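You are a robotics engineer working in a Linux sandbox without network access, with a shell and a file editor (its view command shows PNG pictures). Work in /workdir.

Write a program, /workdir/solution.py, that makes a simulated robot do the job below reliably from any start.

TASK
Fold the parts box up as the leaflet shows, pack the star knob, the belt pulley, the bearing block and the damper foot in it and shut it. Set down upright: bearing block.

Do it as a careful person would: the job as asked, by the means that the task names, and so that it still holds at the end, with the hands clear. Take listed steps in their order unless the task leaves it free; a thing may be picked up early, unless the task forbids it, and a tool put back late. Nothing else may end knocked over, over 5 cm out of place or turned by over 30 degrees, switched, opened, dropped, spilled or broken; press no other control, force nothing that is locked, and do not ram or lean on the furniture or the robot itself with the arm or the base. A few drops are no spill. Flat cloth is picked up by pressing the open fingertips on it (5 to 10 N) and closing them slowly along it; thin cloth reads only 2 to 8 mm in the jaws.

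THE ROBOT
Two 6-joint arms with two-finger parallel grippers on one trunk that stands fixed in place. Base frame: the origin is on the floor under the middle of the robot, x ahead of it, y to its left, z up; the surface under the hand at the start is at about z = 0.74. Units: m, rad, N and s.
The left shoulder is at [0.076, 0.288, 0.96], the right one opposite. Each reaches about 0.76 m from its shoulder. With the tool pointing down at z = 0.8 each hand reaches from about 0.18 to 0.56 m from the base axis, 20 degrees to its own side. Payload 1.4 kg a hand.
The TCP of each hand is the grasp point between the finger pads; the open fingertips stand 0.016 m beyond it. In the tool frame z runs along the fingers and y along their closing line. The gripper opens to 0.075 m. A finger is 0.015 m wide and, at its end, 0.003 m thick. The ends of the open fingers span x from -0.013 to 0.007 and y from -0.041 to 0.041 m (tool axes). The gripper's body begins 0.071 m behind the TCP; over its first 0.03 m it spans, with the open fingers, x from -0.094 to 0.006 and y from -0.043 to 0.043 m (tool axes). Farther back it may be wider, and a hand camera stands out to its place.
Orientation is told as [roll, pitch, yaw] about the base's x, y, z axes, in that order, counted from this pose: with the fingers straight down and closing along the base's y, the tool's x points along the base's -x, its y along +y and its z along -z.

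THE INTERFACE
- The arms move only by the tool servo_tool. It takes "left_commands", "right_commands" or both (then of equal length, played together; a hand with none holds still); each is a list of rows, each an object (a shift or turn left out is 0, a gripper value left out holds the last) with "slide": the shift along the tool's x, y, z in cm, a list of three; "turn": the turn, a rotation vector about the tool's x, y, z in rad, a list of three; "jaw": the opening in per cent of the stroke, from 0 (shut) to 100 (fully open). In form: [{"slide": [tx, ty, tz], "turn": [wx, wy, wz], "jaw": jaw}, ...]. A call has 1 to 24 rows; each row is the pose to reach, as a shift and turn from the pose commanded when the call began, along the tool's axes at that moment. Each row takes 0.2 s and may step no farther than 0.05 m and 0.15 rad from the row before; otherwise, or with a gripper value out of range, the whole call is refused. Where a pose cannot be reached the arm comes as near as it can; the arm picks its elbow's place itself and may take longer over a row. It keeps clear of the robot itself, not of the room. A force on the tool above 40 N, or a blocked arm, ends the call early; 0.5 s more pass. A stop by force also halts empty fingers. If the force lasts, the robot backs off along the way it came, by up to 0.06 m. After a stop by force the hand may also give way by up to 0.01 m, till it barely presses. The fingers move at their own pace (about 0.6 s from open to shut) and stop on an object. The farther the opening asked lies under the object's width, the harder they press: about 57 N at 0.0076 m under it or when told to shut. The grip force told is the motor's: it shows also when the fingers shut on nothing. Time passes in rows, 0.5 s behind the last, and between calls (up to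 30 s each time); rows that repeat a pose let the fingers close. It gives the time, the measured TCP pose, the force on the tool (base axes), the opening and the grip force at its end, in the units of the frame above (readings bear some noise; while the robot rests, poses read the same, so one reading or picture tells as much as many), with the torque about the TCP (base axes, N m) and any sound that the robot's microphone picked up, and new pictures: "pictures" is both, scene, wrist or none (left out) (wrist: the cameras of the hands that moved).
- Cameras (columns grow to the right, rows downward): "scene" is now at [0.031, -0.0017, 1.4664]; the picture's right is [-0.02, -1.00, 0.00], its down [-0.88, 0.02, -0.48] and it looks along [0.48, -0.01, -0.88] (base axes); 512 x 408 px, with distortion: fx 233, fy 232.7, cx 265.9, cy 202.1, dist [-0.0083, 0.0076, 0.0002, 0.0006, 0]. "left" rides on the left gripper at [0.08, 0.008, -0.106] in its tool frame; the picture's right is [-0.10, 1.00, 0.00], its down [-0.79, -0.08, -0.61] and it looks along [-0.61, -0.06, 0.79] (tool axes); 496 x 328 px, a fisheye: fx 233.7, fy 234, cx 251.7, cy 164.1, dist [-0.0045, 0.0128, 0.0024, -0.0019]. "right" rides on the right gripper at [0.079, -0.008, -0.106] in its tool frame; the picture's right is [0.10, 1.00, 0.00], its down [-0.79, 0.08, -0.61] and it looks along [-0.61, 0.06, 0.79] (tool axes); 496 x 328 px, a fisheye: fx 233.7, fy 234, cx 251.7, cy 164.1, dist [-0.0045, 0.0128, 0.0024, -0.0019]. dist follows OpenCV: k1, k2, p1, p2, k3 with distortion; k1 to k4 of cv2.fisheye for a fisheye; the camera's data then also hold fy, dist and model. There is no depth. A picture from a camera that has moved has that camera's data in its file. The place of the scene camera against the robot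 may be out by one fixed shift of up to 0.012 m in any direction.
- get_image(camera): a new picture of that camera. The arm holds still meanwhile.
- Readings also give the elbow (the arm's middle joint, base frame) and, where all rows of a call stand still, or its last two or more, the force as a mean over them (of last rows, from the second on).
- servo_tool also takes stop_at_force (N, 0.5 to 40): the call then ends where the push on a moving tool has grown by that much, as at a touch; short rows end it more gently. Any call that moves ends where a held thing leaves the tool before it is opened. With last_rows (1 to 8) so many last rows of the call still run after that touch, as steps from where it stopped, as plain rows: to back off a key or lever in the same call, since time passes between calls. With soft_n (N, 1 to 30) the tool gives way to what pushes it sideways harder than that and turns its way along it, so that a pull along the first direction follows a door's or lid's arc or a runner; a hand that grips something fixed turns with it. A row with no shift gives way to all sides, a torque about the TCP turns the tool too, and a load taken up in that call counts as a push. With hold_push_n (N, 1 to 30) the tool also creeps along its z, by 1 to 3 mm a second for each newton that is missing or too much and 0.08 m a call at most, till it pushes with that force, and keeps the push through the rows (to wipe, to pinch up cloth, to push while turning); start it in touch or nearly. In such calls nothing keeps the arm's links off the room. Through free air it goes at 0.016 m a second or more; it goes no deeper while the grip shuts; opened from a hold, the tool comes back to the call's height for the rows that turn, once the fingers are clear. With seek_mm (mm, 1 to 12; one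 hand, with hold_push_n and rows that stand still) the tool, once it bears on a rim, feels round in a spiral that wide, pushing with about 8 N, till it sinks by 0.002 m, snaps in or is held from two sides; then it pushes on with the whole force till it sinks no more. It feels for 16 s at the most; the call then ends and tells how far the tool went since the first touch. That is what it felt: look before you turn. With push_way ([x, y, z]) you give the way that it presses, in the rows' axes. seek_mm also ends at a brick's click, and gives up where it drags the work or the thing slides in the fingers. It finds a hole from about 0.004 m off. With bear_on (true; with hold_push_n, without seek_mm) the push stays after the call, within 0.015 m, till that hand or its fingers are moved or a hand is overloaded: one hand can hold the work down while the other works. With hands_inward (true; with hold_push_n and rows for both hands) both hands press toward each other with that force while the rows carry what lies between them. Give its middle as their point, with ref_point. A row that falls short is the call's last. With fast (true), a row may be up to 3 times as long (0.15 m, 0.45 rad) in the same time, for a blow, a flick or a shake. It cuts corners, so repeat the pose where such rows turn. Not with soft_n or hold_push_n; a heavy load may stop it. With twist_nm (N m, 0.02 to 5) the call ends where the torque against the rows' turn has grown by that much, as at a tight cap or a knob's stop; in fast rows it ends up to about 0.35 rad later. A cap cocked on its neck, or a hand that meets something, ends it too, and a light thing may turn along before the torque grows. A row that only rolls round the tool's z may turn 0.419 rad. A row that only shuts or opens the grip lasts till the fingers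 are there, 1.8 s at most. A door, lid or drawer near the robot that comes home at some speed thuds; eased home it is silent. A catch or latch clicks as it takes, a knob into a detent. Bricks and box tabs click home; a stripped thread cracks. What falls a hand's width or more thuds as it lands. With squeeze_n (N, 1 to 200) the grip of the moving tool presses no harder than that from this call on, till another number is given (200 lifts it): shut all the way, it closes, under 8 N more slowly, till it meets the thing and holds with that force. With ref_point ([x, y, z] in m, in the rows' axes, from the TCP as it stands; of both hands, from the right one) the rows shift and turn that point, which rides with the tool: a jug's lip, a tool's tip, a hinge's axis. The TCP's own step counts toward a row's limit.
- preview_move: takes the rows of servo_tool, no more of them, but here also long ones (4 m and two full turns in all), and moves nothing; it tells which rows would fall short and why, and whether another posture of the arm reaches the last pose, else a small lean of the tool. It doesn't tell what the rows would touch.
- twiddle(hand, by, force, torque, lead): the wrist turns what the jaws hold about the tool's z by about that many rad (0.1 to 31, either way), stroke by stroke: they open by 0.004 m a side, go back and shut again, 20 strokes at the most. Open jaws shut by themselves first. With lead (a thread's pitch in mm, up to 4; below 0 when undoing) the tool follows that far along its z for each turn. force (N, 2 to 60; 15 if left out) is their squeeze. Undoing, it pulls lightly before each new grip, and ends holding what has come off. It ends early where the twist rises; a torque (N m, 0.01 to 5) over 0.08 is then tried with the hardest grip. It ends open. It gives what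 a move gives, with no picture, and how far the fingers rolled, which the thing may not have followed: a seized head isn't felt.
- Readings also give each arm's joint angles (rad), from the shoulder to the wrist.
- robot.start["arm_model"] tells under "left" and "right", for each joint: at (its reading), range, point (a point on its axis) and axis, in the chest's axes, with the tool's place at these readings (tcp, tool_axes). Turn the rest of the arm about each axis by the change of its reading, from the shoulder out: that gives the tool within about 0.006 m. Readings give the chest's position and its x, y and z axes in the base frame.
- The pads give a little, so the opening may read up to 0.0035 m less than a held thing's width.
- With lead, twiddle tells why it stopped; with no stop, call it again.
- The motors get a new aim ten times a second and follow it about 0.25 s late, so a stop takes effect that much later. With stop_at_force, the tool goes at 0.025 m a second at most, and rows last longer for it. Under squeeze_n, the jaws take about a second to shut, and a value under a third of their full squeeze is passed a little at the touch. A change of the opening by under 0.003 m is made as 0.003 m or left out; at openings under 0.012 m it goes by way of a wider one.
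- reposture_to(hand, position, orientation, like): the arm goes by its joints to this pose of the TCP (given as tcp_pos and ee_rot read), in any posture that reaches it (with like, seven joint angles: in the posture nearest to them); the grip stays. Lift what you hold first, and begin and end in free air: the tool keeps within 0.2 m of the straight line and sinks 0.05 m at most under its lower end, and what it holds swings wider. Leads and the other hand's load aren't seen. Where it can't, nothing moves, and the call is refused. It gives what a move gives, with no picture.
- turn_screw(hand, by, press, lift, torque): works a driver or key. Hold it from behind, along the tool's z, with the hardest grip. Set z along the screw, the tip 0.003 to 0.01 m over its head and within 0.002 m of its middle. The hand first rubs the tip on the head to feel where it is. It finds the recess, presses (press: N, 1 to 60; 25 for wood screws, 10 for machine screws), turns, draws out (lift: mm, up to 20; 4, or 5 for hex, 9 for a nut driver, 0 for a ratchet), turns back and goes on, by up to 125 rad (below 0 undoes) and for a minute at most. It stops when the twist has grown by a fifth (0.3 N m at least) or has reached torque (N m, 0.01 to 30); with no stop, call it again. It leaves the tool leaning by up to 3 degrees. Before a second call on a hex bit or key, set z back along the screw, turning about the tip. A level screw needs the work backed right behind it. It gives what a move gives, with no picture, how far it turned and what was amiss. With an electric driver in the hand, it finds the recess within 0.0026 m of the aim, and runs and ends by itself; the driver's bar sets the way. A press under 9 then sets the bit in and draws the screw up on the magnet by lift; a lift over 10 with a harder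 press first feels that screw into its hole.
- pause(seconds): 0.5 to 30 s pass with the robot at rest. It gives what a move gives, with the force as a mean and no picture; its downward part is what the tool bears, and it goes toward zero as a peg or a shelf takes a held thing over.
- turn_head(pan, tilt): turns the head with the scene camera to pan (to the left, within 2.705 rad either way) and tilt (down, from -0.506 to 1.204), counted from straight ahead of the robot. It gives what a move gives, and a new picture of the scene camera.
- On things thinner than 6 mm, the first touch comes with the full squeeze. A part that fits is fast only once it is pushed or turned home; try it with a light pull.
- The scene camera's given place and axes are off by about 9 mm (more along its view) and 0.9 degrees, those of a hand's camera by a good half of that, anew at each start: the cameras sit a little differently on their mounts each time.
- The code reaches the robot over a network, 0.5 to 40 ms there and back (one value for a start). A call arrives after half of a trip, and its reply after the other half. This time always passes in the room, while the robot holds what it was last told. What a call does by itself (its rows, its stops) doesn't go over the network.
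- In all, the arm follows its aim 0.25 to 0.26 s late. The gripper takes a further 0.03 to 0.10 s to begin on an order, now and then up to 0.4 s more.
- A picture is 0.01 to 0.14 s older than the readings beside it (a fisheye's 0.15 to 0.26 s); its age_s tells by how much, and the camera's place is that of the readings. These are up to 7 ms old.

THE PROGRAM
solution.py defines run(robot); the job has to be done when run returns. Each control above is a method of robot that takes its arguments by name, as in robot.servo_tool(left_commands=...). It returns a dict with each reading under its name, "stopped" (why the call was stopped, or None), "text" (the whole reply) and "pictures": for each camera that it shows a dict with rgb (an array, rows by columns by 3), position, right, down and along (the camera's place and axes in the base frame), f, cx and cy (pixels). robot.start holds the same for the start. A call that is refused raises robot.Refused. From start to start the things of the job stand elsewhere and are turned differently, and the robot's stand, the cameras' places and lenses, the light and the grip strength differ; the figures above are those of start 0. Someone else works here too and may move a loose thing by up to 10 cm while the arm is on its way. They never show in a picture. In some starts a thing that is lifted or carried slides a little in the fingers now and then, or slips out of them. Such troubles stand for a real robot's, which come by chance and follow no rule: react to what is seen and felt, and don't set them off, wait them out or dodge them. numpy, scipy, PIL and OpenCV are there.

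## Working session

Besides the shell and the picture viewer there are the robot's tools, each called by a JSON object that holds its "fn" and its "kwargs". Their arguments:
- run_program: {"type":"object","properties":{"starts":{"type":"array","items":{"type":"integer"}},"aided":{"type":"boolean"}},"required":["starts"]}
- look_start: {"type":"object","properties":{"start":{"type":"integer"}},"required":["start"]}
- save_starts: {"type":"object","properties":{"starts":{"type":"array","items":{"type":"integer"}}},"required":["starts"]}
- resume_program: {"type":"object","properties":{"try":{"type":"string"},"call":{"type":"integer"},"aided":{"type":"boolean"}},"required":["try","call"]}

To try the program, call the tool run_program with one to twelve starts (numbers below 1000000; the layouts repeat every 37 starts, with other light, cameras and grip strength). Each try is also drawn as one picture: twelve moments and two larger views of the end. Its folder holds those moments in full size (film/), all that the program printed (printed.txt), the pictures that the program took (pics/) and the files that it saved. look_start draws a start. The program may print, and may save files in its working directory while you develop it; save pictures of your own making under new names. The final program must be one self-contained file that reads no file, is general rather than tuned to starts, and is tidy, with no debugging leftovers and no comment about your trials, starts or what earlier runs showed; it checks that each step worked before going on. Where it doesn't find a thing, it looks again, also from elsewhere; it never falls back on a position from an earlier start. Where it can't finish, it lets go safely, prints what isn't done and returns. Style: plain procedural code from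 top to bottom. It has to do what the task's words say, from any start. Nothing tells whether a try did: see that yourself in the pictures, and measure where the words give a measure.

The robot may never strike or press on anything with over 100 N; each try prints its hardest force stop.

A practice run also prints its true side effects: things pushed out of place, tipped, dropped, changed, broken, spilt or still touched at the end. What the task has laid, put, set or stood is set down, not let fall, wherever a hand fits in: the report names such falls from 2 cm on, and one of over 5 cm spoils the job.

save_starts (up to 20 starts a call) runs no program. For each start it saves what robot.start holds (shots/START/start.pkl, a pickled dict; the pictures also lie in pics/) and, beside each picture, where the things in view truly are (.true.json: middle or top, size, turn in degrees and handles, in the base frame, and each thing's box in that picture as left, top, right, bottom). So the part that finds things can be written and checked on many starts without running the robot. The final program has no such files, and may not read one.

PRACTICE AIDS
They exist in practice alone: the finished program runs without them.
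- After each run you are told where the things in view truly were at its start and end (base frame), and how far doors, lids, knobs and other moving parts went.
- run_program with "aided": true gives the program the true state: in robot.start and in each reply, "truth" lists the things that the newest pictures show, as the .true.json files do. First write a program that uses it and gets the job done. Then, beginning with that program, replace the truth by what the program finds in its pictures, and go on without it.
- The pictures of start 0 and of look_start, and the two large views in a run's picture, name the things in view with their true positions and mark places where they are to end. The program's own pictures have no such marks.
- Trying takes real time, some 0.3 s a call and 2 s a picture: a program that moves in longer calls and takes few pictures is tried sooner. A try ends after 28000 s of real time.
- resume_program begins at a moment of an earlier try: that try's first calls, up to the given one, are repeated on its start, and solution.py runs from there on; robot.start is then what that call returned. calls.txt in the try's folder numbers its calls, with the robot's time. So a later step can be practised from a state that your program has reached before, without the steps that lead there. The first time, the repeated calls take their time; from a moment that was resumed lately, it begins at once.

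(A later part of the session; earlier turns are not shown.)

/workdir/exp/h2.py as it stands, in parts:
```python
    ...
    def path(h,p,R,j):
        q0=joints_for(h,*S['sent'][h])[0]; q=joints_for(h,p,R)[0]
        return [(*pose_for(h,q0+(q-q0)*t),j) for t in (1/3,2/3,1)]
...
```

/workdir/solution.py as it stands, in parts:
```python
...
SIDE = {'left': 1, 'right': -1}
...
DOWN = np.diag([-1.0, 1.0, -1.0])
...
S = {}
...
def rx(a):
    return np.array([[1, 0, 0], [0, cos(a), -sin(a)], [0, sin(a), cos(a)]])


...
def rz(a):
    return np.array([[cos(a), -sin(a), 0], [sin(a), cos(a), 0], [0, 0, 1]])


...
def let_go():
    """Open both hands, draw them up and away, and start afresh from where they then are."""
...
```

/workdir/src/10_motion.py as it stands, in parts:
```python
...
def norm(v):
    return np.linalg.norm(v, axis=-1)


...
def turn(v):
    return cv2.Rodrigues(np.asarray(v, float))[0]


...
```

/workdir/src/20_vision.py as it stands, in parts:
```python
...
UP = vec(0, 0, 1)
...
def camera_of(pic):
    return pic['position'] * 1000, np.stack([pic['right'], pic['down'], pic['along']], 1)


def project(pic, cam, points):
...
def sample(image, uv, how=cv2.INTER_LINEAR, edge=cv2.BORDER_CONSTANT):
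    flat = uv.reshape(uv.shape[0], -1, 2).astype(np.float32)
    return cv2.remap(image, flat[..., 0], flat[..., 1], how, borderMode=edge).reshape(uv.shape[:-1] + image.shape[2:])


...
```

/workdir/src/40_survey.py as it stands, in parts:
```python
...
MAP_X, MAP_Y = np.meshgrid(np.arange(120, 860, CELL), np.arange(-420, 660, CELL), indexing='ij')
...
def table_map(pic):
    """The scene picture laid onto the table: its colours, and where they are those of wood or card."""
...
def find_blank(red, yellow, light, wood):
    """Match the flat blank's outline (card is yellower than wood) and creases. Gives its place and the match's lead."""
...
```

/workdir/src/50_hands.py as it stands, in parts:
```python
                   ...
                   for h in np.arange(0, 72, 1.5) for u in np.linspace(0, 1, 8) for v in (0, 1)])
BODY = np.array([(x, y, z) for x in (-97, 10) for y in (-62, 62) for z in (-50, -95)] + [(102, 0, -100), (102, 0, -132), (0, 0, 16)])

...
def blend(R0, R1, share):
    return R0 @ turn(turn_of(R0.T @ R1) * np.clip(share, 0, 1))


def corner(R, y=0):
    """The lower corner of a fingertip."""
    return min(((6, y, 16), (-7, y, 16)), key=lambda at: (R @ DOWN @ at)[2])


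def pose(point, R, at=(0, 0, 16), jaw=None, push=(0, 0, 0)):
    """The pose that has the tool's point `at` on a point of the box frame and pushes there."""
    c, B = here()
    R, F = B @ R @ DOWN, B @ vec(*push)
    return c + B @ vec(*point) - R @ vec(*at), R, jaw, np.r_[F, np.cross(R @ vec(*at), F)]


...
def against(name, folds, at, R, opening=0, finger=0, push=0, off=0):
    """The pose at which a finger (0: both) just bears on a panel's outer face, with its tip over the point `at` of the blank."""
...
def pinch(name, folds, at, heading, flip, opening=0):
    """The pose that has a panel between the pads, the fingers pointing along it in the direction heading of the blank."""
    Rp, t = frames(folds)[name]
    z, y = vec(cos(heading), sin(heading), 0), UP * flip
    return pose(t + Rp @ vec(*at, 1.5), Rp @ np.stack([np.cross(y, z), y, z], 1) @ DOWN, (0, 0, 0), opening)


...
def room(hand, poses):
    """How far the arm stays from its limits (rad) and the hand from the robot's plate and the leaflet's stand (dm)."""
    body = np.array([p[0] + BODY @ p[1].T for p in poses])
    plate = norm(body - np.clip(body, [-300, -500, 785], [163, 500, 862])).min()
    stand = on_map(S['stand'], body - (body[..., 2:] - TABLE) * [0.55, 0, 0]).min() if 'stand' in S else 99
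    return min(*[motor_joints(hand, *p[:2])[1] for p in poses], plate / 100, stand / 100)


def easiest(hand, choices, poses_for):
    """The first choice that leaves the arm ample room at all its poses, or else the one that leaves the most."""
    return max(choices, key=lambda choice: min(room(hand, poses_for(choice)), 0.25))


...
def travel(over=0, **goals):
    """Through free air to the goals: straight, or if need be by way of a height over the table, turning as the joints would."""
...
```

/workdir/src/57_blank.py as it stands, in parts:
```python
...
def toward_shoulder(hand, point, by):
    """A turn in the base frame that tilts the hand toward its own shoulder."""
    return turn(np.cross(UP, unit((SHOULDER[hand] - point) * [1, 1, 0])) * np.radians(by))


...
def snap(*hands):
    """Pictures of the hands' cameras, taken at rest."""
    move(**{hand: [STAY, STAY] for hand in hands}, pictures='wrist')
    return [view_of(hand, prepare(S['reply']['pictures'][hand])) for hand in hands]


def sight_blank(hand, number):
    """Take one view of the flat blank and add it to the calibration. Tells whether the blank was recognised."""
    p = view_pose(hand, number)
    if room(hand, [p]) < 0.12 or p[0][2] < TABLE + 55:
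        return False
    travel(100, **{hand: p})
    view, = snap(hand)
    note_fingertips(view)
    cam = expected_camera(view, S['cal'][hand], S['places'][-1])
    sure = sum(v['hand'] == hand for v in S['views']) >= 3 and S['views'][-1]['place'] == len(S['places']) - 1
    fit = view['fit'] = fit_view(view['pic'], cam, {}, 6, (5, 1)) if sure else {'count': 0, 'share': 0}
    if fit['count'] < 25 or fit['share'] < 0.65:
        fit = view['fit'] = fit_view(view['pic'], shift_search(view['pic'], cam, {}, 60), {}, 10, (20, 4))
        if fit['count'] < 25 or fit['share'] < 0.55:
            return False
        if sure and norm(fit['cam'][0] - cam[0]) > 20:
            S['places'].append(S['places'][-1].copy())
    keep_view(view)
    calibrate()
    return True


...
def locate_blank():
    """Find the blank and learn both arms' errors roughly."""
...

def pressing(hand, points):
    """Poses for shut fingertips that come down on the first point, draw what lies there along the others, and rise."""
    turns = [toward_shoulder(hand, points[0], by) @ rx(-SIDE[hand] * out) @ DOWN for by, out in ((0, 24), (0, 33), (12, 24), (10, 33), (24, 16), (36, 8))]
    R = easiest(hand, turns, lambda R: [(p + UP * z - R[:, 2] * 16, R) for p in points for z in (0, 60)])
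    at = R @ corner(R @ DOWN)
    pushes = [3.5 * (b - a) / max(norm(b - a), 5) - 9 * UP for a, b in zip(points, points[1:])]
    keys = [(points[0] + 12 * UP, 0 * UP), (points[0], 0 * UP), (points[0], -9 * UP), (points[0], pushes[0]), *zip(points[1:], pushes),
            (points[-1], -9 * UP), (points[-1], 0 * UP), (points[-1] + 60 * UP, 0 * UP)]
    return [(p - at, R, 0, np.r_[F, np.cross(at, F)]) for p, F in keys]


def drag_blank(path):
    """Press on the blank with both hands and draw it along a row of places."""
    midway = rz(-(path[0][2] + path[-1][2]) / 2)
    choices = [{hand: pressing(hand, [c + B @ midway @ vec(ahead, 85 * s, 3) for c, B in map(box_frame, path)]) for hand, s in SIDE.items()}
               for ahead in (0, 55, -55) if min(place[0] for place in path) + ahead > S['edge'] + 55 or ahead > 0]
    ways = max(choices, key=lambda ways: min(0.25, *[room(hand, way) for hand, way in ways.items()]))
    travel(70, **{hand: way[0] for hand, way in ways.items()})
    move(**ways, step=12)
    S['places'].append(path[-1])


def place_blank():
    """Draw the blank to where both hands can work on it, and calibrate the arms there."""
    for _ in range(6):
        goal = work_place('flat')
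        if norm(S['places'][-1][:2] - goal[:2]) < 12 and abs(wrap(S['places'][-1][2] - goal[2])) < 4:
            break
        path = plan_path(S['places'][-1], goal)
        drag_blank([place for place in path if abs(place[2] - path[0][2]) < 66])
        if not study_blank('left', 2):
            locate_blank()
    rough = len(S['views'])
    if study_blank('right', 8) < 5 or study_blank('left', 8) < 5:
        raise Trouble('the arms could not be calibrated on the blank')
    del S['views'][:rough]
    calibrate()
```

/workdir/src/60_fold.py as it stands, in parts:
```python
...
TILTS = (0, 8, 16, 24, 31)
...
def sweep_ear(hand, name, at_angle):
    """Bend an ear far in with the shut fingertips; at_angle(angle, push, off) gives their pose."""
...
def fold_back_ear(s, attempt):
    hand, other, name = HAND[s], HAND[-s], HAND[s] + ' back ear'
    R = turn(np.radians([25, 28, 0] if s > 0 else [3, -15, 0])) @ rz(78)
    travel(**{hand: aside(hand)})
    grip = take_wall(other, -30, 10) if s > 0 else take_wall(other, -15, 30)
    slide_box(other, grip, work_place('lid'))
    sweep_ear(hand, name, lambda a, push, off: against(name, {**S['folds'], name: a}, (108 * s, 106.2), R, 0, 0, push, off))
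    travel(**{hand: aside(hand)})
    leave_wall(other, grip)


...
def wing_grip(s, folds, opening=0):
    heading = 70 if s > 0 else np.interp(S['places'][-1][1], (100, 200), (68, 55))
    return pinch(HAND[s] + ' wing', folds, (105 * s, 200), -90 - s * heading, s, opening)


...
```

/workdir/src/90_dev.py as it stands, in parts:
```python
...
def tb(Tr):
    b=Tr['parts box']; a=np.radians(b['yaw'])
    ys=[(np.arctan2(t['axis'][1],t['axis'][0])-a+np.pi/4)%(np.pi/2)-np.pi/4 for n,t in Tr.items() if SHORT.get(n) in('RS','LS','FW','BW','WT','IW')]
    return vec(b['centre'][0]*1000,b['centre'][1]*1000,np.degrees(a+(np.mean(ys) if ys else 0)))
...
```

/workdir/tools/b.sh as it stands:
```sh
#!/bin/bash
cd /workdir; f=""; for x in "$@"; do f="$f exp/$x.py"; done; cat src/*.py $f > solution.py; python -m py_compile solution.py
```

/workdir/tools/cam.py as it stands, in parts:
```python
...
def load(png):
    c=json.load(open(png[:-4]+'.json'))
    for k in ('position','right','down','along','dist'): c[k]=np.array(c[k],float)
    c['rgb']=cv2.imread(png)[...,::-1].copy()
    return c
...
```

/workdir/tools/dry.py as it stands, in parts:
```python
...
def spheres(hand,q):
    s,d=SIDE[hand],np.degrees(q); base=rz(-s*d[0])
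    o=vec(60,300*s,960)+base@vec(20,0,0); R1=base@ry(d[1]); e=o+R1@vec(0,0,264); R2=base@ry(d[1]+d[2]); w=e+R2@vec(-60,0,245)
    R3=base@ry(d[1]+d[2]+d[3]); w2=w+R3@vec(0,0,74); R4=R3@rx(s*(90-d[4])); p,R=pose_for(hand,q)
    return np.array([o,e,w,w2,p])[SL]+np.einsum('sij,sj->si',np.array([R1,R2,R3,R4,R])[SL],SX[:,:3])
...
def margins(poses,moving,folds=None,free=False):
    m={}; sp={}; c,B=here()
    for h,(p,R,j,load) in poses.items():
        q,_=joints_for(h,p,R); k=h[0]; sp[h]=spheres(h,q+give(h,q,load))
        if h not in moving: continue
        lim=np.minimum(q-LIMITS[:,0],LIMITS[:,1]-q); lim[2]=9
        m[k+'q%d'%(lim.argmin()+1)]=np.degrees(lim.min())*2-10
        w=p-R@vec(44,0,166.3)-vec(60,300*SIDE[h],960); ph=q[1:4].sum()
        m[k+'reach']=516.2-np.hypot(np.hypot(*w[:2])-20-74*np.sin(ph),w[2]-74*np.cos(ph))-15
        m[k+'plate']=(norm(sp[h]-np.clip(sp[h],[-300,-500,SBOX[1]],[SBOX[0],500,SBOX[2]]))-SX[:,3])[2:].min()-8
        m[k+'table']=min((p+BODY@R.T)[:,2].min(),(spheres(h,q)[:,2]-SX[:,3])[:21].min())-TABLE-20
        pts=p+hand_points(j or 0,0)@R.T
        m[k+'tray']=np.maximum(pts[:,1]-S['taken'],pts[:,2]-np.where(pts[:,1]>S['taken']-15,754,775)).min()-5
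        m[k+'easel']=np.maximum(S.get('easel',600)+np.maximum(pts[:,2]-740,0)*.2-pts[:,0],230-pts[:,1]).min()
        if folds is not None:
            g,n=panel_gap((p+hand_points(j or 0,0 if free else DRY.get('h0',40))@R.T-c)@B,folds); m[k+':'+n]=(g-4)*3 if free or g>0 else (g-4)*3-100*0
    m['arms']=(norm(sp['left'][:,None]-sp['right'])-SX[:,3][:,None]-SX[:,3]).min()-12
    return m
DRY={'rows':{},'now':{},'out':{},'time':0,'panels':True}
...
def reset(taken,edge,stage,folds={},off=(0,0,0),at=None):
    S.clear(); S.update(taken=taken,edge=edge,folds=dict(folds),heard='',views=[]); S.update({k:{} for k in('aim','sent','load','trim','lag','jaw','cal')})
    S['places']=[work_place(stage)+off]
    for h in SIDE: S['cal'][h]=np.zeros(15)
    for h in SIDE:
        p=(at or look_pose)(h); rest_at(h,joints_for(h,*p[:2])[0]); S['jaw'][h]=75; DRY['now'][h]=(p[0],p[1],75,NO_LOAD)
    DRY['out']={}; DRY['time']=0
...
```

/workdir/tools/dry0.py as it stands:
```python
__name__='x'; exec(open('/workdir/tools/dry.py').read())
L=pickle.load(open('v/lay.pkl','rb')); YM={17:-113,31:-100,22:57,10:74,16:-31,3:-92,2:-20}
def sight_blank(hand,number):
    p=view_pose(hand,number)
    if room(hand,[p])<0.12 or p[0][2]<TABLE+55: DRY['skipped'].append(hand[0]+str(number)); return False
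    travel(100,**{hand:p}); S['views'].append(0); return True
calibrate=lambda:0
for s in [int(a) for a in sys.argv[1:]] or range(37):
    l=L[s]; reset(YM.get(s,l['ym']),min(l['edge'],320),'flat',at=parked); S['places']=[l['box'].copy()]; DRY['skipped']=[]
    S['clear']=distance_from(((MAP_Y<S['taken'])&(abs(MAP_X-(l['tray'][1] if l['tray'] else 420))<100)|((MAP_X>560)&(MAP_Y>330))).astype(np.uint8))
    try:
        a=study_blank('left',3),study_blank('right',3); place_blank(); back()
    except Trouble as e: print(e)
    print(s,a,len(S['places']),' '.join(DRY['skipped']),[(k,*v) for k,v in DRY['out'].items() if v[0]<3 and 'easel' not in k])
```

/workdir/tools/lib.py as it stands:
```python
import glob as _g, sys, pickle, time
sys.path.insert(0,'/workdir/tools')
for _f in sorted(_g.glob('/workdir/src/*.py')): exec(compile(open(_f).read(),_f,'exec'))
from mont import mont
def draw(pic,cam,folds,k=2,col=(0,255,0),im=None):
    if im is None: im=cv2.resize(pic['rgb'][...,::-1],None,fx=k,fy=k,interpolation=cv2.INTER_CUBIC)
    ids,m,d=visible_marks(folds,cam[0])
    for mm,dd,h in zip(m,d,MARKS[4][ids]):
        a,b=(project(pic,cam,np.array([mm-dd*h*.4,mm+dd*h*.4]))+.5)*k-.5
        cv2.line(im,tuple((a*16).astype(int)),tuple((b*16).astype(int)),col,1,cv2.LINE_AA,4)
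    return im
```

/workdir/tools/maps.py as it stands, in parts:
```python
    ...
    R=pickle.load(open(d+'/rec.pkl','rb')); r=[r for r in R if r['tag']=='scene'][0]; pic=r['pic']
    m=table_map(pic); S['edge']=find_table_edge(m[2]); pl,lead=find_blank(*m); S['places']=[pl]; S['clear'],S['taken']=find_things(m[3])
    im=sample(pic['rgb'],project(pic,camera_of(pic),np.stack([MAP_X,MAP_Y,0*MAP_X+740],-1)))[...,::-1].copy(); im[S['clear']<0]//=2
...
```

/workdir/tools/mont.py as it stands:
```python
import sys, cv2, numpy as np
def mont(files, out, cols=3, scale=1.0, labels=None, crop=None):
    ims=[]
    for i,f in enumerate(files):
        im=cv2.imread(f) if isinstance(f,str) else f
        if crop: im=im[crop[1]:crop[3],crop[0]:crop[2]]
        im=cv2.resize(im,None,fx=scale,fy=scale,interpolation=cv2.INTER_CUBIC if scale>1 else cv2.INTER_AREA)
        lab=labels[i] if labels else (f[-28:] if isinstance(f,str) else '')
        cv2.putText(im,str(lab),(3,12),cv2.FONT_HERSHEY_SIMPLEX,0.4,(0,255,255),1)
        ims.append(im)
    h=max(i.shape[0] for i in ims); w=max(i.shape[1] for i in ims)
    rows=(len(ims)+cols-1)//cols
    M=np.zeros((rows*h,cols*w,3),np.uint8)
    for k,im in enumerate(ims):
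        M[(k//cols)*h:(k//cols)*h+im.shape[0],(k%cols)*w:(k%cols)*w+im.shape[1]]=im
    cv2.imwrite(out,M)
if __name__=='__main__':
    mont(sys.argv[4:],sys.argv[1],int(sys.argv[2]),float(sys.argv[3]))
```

```bash
cd /workdir; python - <<'E'
s=open('tools/dry.py').read()
s=s.replace("        m[k+'table']","        if DRY.get('why') and m[k+'plate']<-5: print(h,np.round(p),np.round(np.degrees(q)),(norm(sp[h]-np.clip(sp[h],[-300,-500,SBOX[1]],[SBOX[0],500,SBOX[2]]))-SX[:,3])[2:].argmin()+2,round(m[k+'plate']),round(room(h,[(p,R)]),2)); DRY['why']-=1\n        m[k+'table']")
open('tools/dry.py','w').write(s)
s=open('tools/dry0.py').read().replace("DRY['skipped']=[]","DRY['skipped']=[]; DRY['why']=2*(len(sys.argv)>1)")
open('tools/dry0.py','w').write(s)
E
python tools/dry0.py 2 9 10 22; python -c "
import pickle,numpy as np
SL,SX,SBOX=pickle.load(open('v/spheres.pkl','rb')); print([(i,int(l),*np.round(x).astype(int).tolist()) for i,(l,x) in enumerate(zip(SL,SX)) if l<=3])"
```

```text
right [194.  73. 840.] [ 64.  20. 118.  27.  90. 105.] 35 -12 0.22
right [200.  91. 830.] [ 65.  24. 114.  26.  90. 106.] 25 -13 0.21
2 (3, 3) 2  [('rplate', -13, 108), ('rtray', -1, 109)]
right [310.  89. 757.] [ 52.  39. 122. -24.  87.  51.] 31 -12 0.02
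right [303.  99. 757.] [ 54.  39. 122. -23.  88.  53.] 31 -17 0.0
9 (3, 3) 3 r1 r7 [('rreach', 0, 109), ('rplate', -17, 109), ('rtray', -3, 109)]
right [316. 149. 757.] [ 56.  46. 107. -16.  90.  55.] 31 -7 0.09
10 (3, 3) 3 r7 [('rreach', -5, 108), ('rplate', -7, 109), ('rtray', -3, 109)]
right [200. 158. 840.] [ 69.  35.  94.  36.  93. 109.] 25 -8 0.15
right [206. 176. 830.] [ 69.  40.  88.  37.  93. 110.] 25 -13 0.15
22 (3, 3) 2 r1 r7 [('rplate', -13, 0), ('rtray', -2, 109)]
[(0, 0, 2, -1, 19, 44), (1, 0, -2, 2, 80, 39), (2, 0, -5, 1, 140, 37), (3, 0, -1, 2, 200, 42), (4, 1, 14, 0, -5, 56), (5, 1, -48, -36, 24, 48), (6, 1, -57, 40, 43, 40), (7, 1, -45, -7, 110, 24), (8, 1, -82, -8, 180, 25), (9, 1, -59, -1, 202, 41), (10, 1, -65, 1, 248, 41), (11, 2, -73, -6, 48, 24), (12, 2, -81, -14, 82, 18), (13, 2, -75, 9, 50, 24), (14, 2, -81, 12, 84, 20), (15, 2, -2, -6, 6, 44), (16, 2, -3, 8, 8, 42), (17, 2, -46, 1, 79, 28), (18, 2, -18, -14, 31, 24), (19, 3, -1, 0, -9, 31), (20, 3, 0, 0, 17, 29)]
```

```bash
cd /workdir; python - <<'E'
s=open('src/50_hands.py').read()
s=s.replace("[(102, 0, -100), (102, 0, -132), (0, 0, 16)])","[(102, 0, -100), (102, 0, -132), (0, 45, 10), (0, -45, 10)])")
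open('src/50_hands.py','w').write(s)
s=open('src/57_blank.py').read()
a=s.index("def pressing"); b=s.index("def drag_blank")
s=s[:a]+'''def pressing(hand, points):
    """Poses for shut fingertips that come down on the first point, draw what lies there along the others, and rise."""
    def hand_turn(p):
        turns = [toward_shoulder(hand, p, by) @ rx(-SIDE[hand] * out) @ DOWN for by, out in ((0, 24), (0, 33), (12, 24), (10, 33), (24, 16), (36, 8))]
        return easiest(hand, turns, lambda R: [(p + UP * z - R[:, 2] * 16, R) for z in (0, 60)])

    def press(i, up, F):
        R = blend(first, last, i / end)
        at = R @ corner(R @ DOWN)
        return points[i] + up * UP - at, R, 0, np.r_[F, np.cross(at, F)]

    first, last, end, down = hand_turn(points[0]), hand_turn(points[-1]), len(points) - 1, -9 * UP
    pushes = [3.5 * (b - a) / max(norm(b - a), 5) + down for a, b in zip(points, points[1:])]
    return [press(0, 12, 0 * UP), press(0, 0, 0 * UP), press(0, 0, down), press(0, 0, pushes[0]), *[press(i + 1, 0, F) for i, F in enumerate(pushes)],
            press(end, 0, down), press(end, 0, 0 * UP), press(end, 60, 0 * UP)]


'''+s[b:]
s=s.replace('''    travel(100, **{hand: p})
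    view, = snap(hand)
''','''    try:
        travel(100, **{hand: p})
    except Halted:
        let_go()
        return False
    view, = snap(hand)
''').replace('''        drag_blank([place for place in path if abs(place[2] - path[0][2]) < 66])
''','''        try:
            drag_blank([place for place in path if abs(place[2] - path[0][2]) < 66])
        except Halted:
            let_go()
            locate_blank()
''').replace("room(hand, [p]) < 0.12","room(hand, [p]) < 0.16")
open('src/57_blank.py','w').write(s)
s=open('src/60_fold.py').read()
s=s.replace('''    R = turn(np.radians([25, 28, 0] if s > 0 else [3, -15, 0])) @ rz(78)
''','''    turns = [rx(t) @ turn(np.radians([25, 28, 0] if s > 0 else [3, -15, 0])) @ rz(78) for t in TILTS]
''').replace('''    sweep_ear(hand, name, lambda a, push, off: against(name, {**S['folds'], name: a}, (108 * s, 106.2), R, 0, 0, push, off))
''','''    R = easiest(hand, turns, lambda R: [pose((x * s, y, z), R) for x, y in ((108, 105), (70, 110)) for z in (20, 80)])
    sweep_ear(hand, name, lambda a, push, off: against(name, {**S['folds'], name: a}, (108 * s, 106.2), R, 0, 0, push, off))
''')
open('src/60_fold.py','w').write(s)
E
python tools/dry0.py | grep -v "\[\]"; cat > tools/d12.py <<'E'
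__name__='x'; exec(open('/workdir/tools/dry.py').read())
for A in (90,78,66):
  for taken,edge in ((-150,219),(-45,195),(0,192),(39,320),(60,225),(108,270)):
    reset(taken,edge,'wings',F5); res=[]; DRY['skip']=['flap','right wing']; DRY['h0']=12
    for flip in (1,-1):
      for hd in (0,15,25,34,42,50):
        out={}
        for a in (0,35,70,90,110):
            f={**F5,'left wing':62,'right wing':62,'back':A,'flap':a}
            DRY['now']={'left':pinch('flap',f,(-42,270),-90+hd,flip),'right':wing_grip(1,f)}
            for k,v in margins(DRY['now'],['left','right'],f).items(): out[k]=min(out.get(k,999),v)
        k=min(out,key=out.get); res.append((round(out[k]),k,flip,hd))
    print(A,taken,sorted(res)[::-1][:2],end=' | ' if taken in(-150,0,60) else '\n')
E
python tools/d12.py
```

```text
2 (3, 3) 2  [('rplate', -13, 118)]
9 (3, 3) 3 r1 r7 [('rreach', 0, 119)]
10 (3, 3) 3 r7 [('rreach', -3, 0), ('rplate', -5, 119)]
22 (3, 3) 2 r1 r7 [('rplate', -13, 0)]
26 (3, 3) 2 r7 [('rreach', -3, 0), ('rtray', -3, 119)]
28 (3, 3) 2 r7 [('rtray', 0, 119)]
30 (3, 3) 2 r7 [('rreach', -1, 0)]
90 -150 [(-95, 'lq4', 1, 50), (-107, 'lq4', 1, 42)] | 90 -45 [(-96, 'lq4', 1, 50), (-108, 'lq4', 1, 42)]
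90 0 [(-105, 'lq4', 1, 50), (-119, 'lq4', 1, 42)] | 90 39 [(-105, 'lq4', 1, 50), (-118, 'lq4', 1, 42)]
90 60 [(-111, 'lq4', 1, 50), (-124, 'lq4', 1, 42)] | 90 108 [(-113, 'lq4', 1, 50), (-122, 'lq4', 1, 42)]
78 -150 [(-53, 'lq4', 1, 50), (-55, 'lq4', -1, 0)] | 78 -45 [(-54, 'lq4', 1, 50), (-56, 'lq4', -1, 0)]
78 0 [(-60, 'lq4', 1, 50), (-65, 'lq4', -1, 0)] | 78 39 [(-58, 'lq4', 1, 50), (-68, 'lq4', 1, 42)]
78 60 [(-61, 'lq4', 1, 50), (-72, 'lq4', 1, 42)] | 78 108 [(-58, 'lq4', 1, 50), (-67, 'lq4', 1, 42)]
66 -150 [(-15, 'l:lid', 1, 50), (-18, 'lq4', 1, 42)] | 66 -45 [(-15, 'l:lid', 1, 50), (-18, 'lq4', 1, 42)]
66 0 [(-16, 'lq4', 1, 50), (-22, 'lq4', 1, 42)] | 66 39 [(-15, 'l:lid', 1, 50), (-19, 'lq4', 1, 42)]
66 60 [(-15, 'l:lid', 1, 50), (-20, 'lq4', 1, 42)] | 66 108 [(-26, 'lq4', 1, 50), (-33, 'lq4', 1, 42)]
```

```bash
cd /workdir; sed -i "s/S\['clear'\],S\['taken'\]=find_things(m\[3\])/note_things(m[3],np.zeros(2))/" tools/maps.py; tools/b.sh r0 r1; python tools/dry.py lb rb
```

```text
lb 34s rplate@0 108:-5 105:-5
rb 35s rtray@58 -45:4 0:4 39:4 60:4 108:4 105:4
```

{"fn": "run_program", "kwargs": {"starts": [2,10,26], "aided": true}}

```text
start 2: the program ran to its end; ended at 22 s after 12 calls; force stops 0; side effects: none; picture: runs/073_start2/film.png
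truly, at the start (base frame, m): parts box middle [0.272, 0.135, 0.741], turned -120.0 degrees; star knob middle [0.222, -0.07, 0.756], turned -103.0 degrees; parts box inside top [0.274, 0.134, 0.743], turned -120.0 degrees; belt pulley middle [0.206, -0.14, 0.755], turned -103.0 degrees; bearing block middle [0.318, -0.092, 0.758], turned -13.0 degrees; damper foot middle [0.302, -0.162, 0.756], turned -103.0 degrees; parts box left back ear middle [0.407, 0.181, 0.741], turned to 0.0 degrees (shut 90.0, open 0.0); parts box left side middle [0.327, 0.228, 0.741], turned to 0.0 degrees (shut 90.0, open 0.0); parts box back wall middle [0.353, 0.088, 0.741], turned to -0.0 degrees (shut 90.0, open 0.0); order tray middle [0.263, -0.116, 0.747], turned -103.0 degrees; parts box right lid wing middle [0.381, -0.043, 0.741], turned to 0.0 degrees (shut 90.0, open 0.0); parts box left lid wing middle [0.481, 0.127, 0.741], turned to 0.0 degrees (shut 90.0, open 0.0); parts box lid middle [0.428, 0.043, 0.741], turned to 0.0 degrees (shut 90.0, open 0.0); parts box left front ear middle [0.245, 0.276, 0.741], turned to -0.0 degrees (shut 90.0, open 0.0); parts box front wall middle [0.192, 0.182, 0.741], turned to -0.0 degrees (shut 90.0, open 0.0); parts box right back ear middle [0.297, -0.005, 0.741], turned to 0.0 degrees (shut 90.0, open 0.0)
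truly, at the end (base frame, m): parts box middle [0.272, 0.135, 0.741], turned -120.0 degrees; star knob middle [0.222, -0.07, 0.756], turned -103.0 degrees; parts box inside top [0.274, 0.134, 0.743], turned -120.0 degrees; belt pulley middle [0.206, -0.14, 0.755], turned -103.0 degrees; bearing block middle [0.318, -0.092, 0.758], turned -13.0 degrees; damper foot middle [0.302, -0.162, 0.756], turned -103.0 degrees; parts box left front ear middle [0.245, 0.276, 0.741], turned to -0.0 degrees (shut 90.0, open 0.0); parts box front wall middle [0.192, 0.182, 0.741], turned to -0.0 degrees (shut 90.0, open 0.0); parts box wall top middle [0.17, 0.195, 0.741], turned to -0.0 degrees (shut 90.0, open 0.0); parts box left side middle [0.327, 0.228, 0.741], turned to 0.0 degrees (shut 90.0, open 0.0); parts box inner wall middle [0.149, 0.207, 0.741], turned to 0.0 degrees (shut 90.0, open 0.0); blue t-shirt middle [0.338, -0.399, 0.777], its own corners (two of the hem, then the upper outer ends) [[0.314, -0.428, 0.745], [0.325, -0.369, 0.745], [0.308, -0.31, 0.745], [0.384, -0.445, 0.745]], the middle of its top edge [0.352, -0.372, 0.804], 19% lying open; parts box left back ear middle [0.407, 0.181, 0.741], turned to 0.0 degrees (shut 90.0, open 0.0); shirt basket middle [0.33, -0.39, 0.77], turned -90.0 degrees; parts box back wall middle [0.353, 0.088, 0.741], turned to -0.0 degrees (shut 90.0, open 0.0); parts box right side middle [0.217, 0.042, 0.741], turned to 0.0 degrees (shut 90.0, open 0.0)
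truly, parts that move: parts box left back ear turns from 90 (shut) to 0 (open) degrees: 0 at the start, 0 to 0 on the way, 0 at the end; parts box left side turns from 90 (shut) to 0 (open) degrees: 0 at the start, 0 to 0 on the way, 0 at the end; parts box back wall turns from 90 (shut) to 0 (open) degrees: -0 at the start, -0 to -0 on the way, -0 at the end; parts box right lid wing turns from 90 (shut) to 0 (open) degrees: 0 at the start, 0 to 0 on the way, 0 at the end; parts box left lid wing turns from 90 (shut) to 0 (open) degrees: 0 at the start, 0 to 0 on the way, 0 at the end; parts box lid turns from 90 (shut) to 0 (open) degrees: 0 at the start, 0 to 0 on the way, 0 at the end; parts box left front ear turns from 90 (shut) to 0 (open) degrees: -0 at the start, -0 to -0 on the way, -0 at the end; parts box front wall turns from 90 (shut) to 0 (open) degrees: -0 at the start, -0 to -0 on the way, -0 at the end
FAIL 12 Halted('a pose was out of reach') [('locate_blank', 935), ('study_blank', 921), ('travel', 826), ('move', 221)]

start 10: the program ran to its end; ended at 647 s after 281 calls; force stops 0; side effects: none; picture: runs/073_start10/film.png
truly, at the start (base frame, m): parts box middle [0.412, 0.248, 0.741], turned 26.0 degrees; star knob middle [0.496, -0.042, 0.756], turned 98.0 degrees; parts box inside top [0.412, 0.249, 0.743], turned 26.0 degrees; belt pulley middle [0.485, 0.029, 0.755], turned 98.0 degrees; bearing block middle [0.399, -0.056, 0.758], turned -172.0 degrees; damper foot middle [0.388, 0.015, 0.756], turned 98.0 degrees; order tray middle [0.441, -0.014, 0.747], turned 98.0 degrees; blue t-shirt middle [0.388, -0.249, 0.777], its own corners (two of the hem, then the upper outer ends) [[0.364, -0.278, 0.745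], [0.375, -0.219, 0.745], [0.358, -0.16, 0.745], [0.434, -0.295, 0.745]], the middle of its top edge [0.402, -0.222, 0.804], 19% lying open; shirt basket middle [0.38, -0.24, 0.77], turned -90.0 degrees; parts box left side middle [0.315, 0.2, 0.741], turned to 0.0 degrees (shut 90.0, open 0.0); parts box left front ear middle [0.358, 0.115, 0.741], turned to -0.0 degrees (shut 90.0, open 0.0); parts box left back ear middle [0.275, 0.283, 0.741], turned to 0.0 degrees (shut 90.0, open 0.0); parts box front wall middle [0.454, 0.164, 0.741], turned to -0.0 degrees (shut 90.0, open 0.0); parts box wall top middle [0.465, 0.142, 0.741], turned to -0.0 degrees (shut 90.0, open 0.0); parts box back wall middle [0.371, 0.332, 0.741], turned to -0.0 degrees (shut 90.0, open 0.0); parts box inner wall middle [0.476, 0.12, 0.741], turned to 0.0 degrees (shut 90.0, open 0.0)
truly, at the end (base frame, m): parts box middle [0.362, 0.158, 0.742], turned -77.0 degrees; star knob middle [0.505, -0.05, 0.756], turned 104.0 degrees; parts box inside top [0.363, 0.158, 0.743], turned -77.0 degrees; belt pulley middle [0.488, 0.02, 0.755], turned 104.0 degrees; bearing block middle [0.409, -0.072, 0.758], turned -166.0 degrees; damper foot middle [0.392, -0.003, 0.756], turned 104.0 degrees; parts box right front ear middle [0.307, 0.076, 0.77], turned to 82.3 degrees (shut 90.0, open 0.0); parts box right side middle [0.382, 0.067, 0.762], turned to 72.7 degrees (shut 90.0, open 0.0); parts box left side middle [0.342, 0.245, 0.763], turned to 82.0 degrees (shut 90.0, open 0.0); parts box left front ear middle [0.252, 0.217, 0.764], turned to 16.7 degrees (shut 90.0, open 0.0); parts box front wall middle [0.271, 0.137, 0.742], turned to 0.0 degrees (shut 90.0, open 0.0); parts box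 left back ear middle [0.431, 0.269, 0.762], turned to -8.2 degrees (shut 90.0, open 0.0); parts box wall top middle [0.247, 0.132, 0.742], turned to 0.1 degrees (shut 90.0, open 0.0); parts box right back ear middle [0.473, 0.082, 0.76], turned to -13.8 degrees (shut 90.0, open 0.0); parts box inner wall middle [0.223, 0.126, 0.742], turned to 0.0 degrees (shut 90.0, open 0.0); parts box back wall middle [0.453, 0.178, 0.742], turned to 0.0 degrees (shut 90.0, open 0.0)
truly, parts that move: parts box left side turns from 90 (shut) to 0 (open) degrees: 0 at the start, 0 to 143.8 on the way, 82 at the end; parts box left front ear turns from 90 (shut) to 0 (open) degrees: -0 at the start, -21.8 to 38.2 on the way, 16.7 at the end; parts box left back ear turns from 90 (shut) to 0 (open) degrees: 0 at the start, -21.7 to 0 on the way, -8.2 at the end; parts box front wall turns from 90 (shut) to 0 (open) degrees: -0 at the start, -0 to 0.1 on the way, 0 at the end; parts box wall top turns from 90 (shut) to 0 (open) degrees: -0 at the start, -0 to 0.1 on the way, 0.1 at the end; parts box back wall turns from 90 (shut) to 0 (open) degrees: -0 at the start, -0 to -0 on the way, 0 at the end; parts box inner wall turns from 90 (shut) to 0 (open) degrees: 0 at the start, 0 to 0 on the way, 0 at the end; parts box lid flap turns from 90 (shut) to 0 (open) degrees: 0 at the start, 0 to 0.1 on the way, 0 at the end
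miss l 0; miss l 1; miss l 2; miss l 3; drag off [34 -3 33]; miss r 1; miss l 0; miss l 1; miss l 2; miss l 3; drag off [-4 10 24]; miss r 1; miss l 0; miss l 1; miss l 2; miss l 3; drag off [-53 -22  28]; miss l 0; miss l 1; miss l 2; miss l 3; drag off [-29  -2  16]; drag off [-25  -1  15]; drag off [-22   1  13]; miss r 7; err [ 1.5 -0.9 -0.1] edge 194 taken 60
177:; 189:LS84 LFE-8 LBE-8; 201:RS4; 213:RS9; 222:RS82; 231:RS87 RFE-14 RBE-14; 240:RFE83; left front ear: a pose was out of reach
253:RS74 LFE16 d[ -7 -38   0]; left front ear: a pose was out of reach
267: d[ -5 -19  -1]; left front ear: a pose was out of reach
281: d[ -6 -11   0]; FAIL 281 Trouble('left front ear did not come about') [('job', 1466), ('fold_walls', 1396), ('bring_about', 1447), ('bring_about', 1387)]

start 26: the program ran to its end; ended at 256 s after 118 calls; force stops 4, the hardest at 53 N; side effects: none; picture: runs/073_start26/film.png
truly, at the start (base frame, m): parts box middle [0.417, 0.265, 0.741], turned -94.0 degrees; star knob middle [0.544, 0.052, 0.756], turned 179.0 degrees; parts box inside top [0.419, 0.265, 0.743], turned -94.0 degrees; belt pulley middle [0.472, 0.053, 0.755], turned 179.0 degrees; bearing block middle [0.542, -0.046, 0.758], turned -91.0 degrees; damper foot middle [0.47, -0.045, 0.756], turned 179.0 degrees; parts box front wall middle [0.324, 0.272, 0.741], turned to -0.0 degrees (shut 90.0, open 0.0); parts box wall top middle [0.3, 0.273, 0.741], turned to -0.0 degrees (shut 90.0, open 0.0); parts box inner wall middle [0.275, 0.275, 0.741], turned to -0.0 degrees (shut 90.0, open 0.0); parts box right front ear middle [0.315, 0.164, 0.741], turned to -0.0 degrees (shut 90.0, open 0.0); parts box right side middle [0.41, 0.157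, 0.741], turned to 0.0 degrees (shut 90.0, open 0.0); parts box left front ear middle [0.33, 0.379, 0.741], turned to -0.0 degrees (shut 90.0, open 0.0); blue t-shirt middle [0.488, -0.249, 0.777], its own corners (two of the hem, then the upper outer ends) [[0.464, -0.278, 0.745], [0.475, -0.219, 0.745], [0.458, -0.16, 0.745], [0.534, -0.295, 0.745]], the middle of its top edge [0.502, -0.222, 0.804], 19% lying open; parts box left side middle [0.425, 0.373, 0.741], turned to 0.0 degrees (shut 90.0, open 0.0); shirt basket middle [0.48, -0.24, 0.77], turned -90.0 degrees; parts box back wall middle [0.511, 0.258, 0.741], turned to -0.0 degrees (shut 90.0, open 0.0)
truly, at the end (base frame, m): parts box middle [0.416, 0.321, 0.742], turned -95.0 degrees; star knob middle [0.544, 0.052, 0.756], turned 179.0 degrees; parts box inside top [0.418, 0.32, 0.743], turned -95.0 degrees; belt pulley middle [0.472, 0.053, 0.755], turned 179.0 degrees; bearing block middle [0.542, -0.046, 0.758], turned -91.0 degrees; damper foot middle [0.47, -0.045, 0.756], turned 179.0 degrees; parts box left side middle [0.425, 0.414, 0.762], turned to 71.0 degrees (shut 90.0, open 0.0); parts box left front ear middle [0.331, 0.426, 0.761], turned to -7.2 degrees (shut 90.0, open 0.0); parts box right front ear middle [0.311, 0.222, 0.744], turned to -0.0 degrees (shut 90.0, open 0.0); parts box right side middle [0.406, 0.213, 0.744], turned to 6.6 degrees (shut 90.0, open 0.0); parts box front wall middle [0.324, 0.329, 0.742], turned to 0.2 degrees (shut 90.0, open 0.0); parts box wall top middle [0.299, 0.332, 0.742], turned to -0.0 degrees (shut 90.0, open 0.0); parts box left back ear middle [0.517, 0.408, 0.761], turned to -7.2 degrees (shut 90.0, open 0.0); parts box inner wall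 middle [0.274, 0.334, 0.742], turned to -0.0 degrees (shut 90.0, open 0.0); parts box right back ear middle [0.499, 0.205, 0.744], turned to 0.0 degrees (shut 90.0, open 0.0); parts box back wall middle [0.509, 0.312, 0.742], turned to 0.0 degrees (shut 90.0, open 0.0)
truly, parts that move: parts box front wall turns from 90 (shut) to 0 (open) degrees: -0 at the start, -0 to 0.2 on the way, 0.2 at the end; parts box wall top turns from 90 (shut) to 0 (open) degrees: -0 at the start, -0 to -0 on the way, -0 at the end; parts box inner wall turns from 90 (shut) to 0 (open) degrees: -0 at the start, -0 to -0 on the way, -0 at the end; parts box right front ear turns from 90 (shut) to 0 (open) degrees: -0 at the start, -0 to -0 on the way, -0 at the end; parts box right side turns from 90 (shut) to 0 (open) degrees: 0 at the start, 0 to 26.4 on the way, 6.6 at the end; parts box left front ear turns from 90 (shut) to 0 (open) degrees: -0 at the start, -20.3 to -0 on the way, -7.2 at the end; parts box left side turns from 90 (shut) to 0 (open) degrees: 0 at the start, 0 to 143.3 on the way, 71 at the end; parts box back wall turns from 90 (shut) to 0 (open) degrees: -0 at the start, -0 to -0 on the way, 0 at the end
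drag off [ 8  1 -3]; miss r 6; miss r 7; err [ 1.7 -1.5 -0.2] edge 256 taken 93
57:; 69:LS84 LFE-7 LBE-7; right side: stopped in row 13 (right hand): the force on the tool passed its limit at 53 N (the readings are from after the stop); the commanded pose is now the measured one
82:RS7 d[ 4 34 -3]; right side: stopped in row 12 (right hand): the force on the tool passed its limit at 40 N (the readings are from after the stop); the commanded pose is now the measured one
95:LS73; right side: stopped in row 13 (right hand): the force on the tool passed its limit at 45 N (the readings are from after the stop); the commanded pose is now the measured one
105: d[0 6 1]; right side: stopped in row 13 (right hand): the force on the tool passed its limit at 44 N (the readings are from after the stop); the commanded pose is now the measured one
118: d[ 0 14  1]; FAIL 118 Trouble('right side did not come about') [('job', 1466), ('fold_walls', 1393), ('bring_about', 1447), ('bring_about', 1387)]
```

```bash
cd /workdir
python - <<'E'
import sys; sys.path.insert(0,'tools')
from lib import *
R=pickle.load(open('runs/073_start10/rec.pkl','rb')); ims=[]
for r in R:
    if r['tag']=='scene':
        pic=r['pic']; im=sample(pic['rgb'],project(pic,camera_of(pic),np.stack([MAP_X,MAP_Y,0*MAP_X+740],-1)))[::-1,::-1,::-1][40:,:260].copy(); ims.append(im)
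        m=table_map(pic); print(r['calls'],np.round(find_blank(*m)[0]),np.round(tb(r['truth'])) if 'parts box' in r['truth'] else '')
import glob
fs=sorted(glob.glob('runs/073_start10/pics/*left.png')); print([f[-12:-9] for f in fs][:30])
top=np.hstack(ims); b=np.hstack([cv2.resize(cv2.imread(f)[::-1,::-1],(325,215)) for f in fs[4:8]])
cv2.imwrite('v/a.png',np.vstack([top[:,:1300],b[:,:top.shape[1]]]))
E
```

```text
4 [415. 237.  25.] [412. 248.  26.]
32 [358. 218.   0.] [354. 227.   1.]
60 [300. 191. -32.] [296. 200. -33.]
88 [353. 196. -62.] [349. 205. -62.]
115 [378. 217. -75.] [373. 225. -74.]
['000', '009', '011', '014', '031', '034', '036', '039', '046', '048', '051', '068', '071', '074', '076', '082', '085', '087', '104', '106', '108', '111', '116', '118', '121', '135', '137', '140', '142', '147']
```

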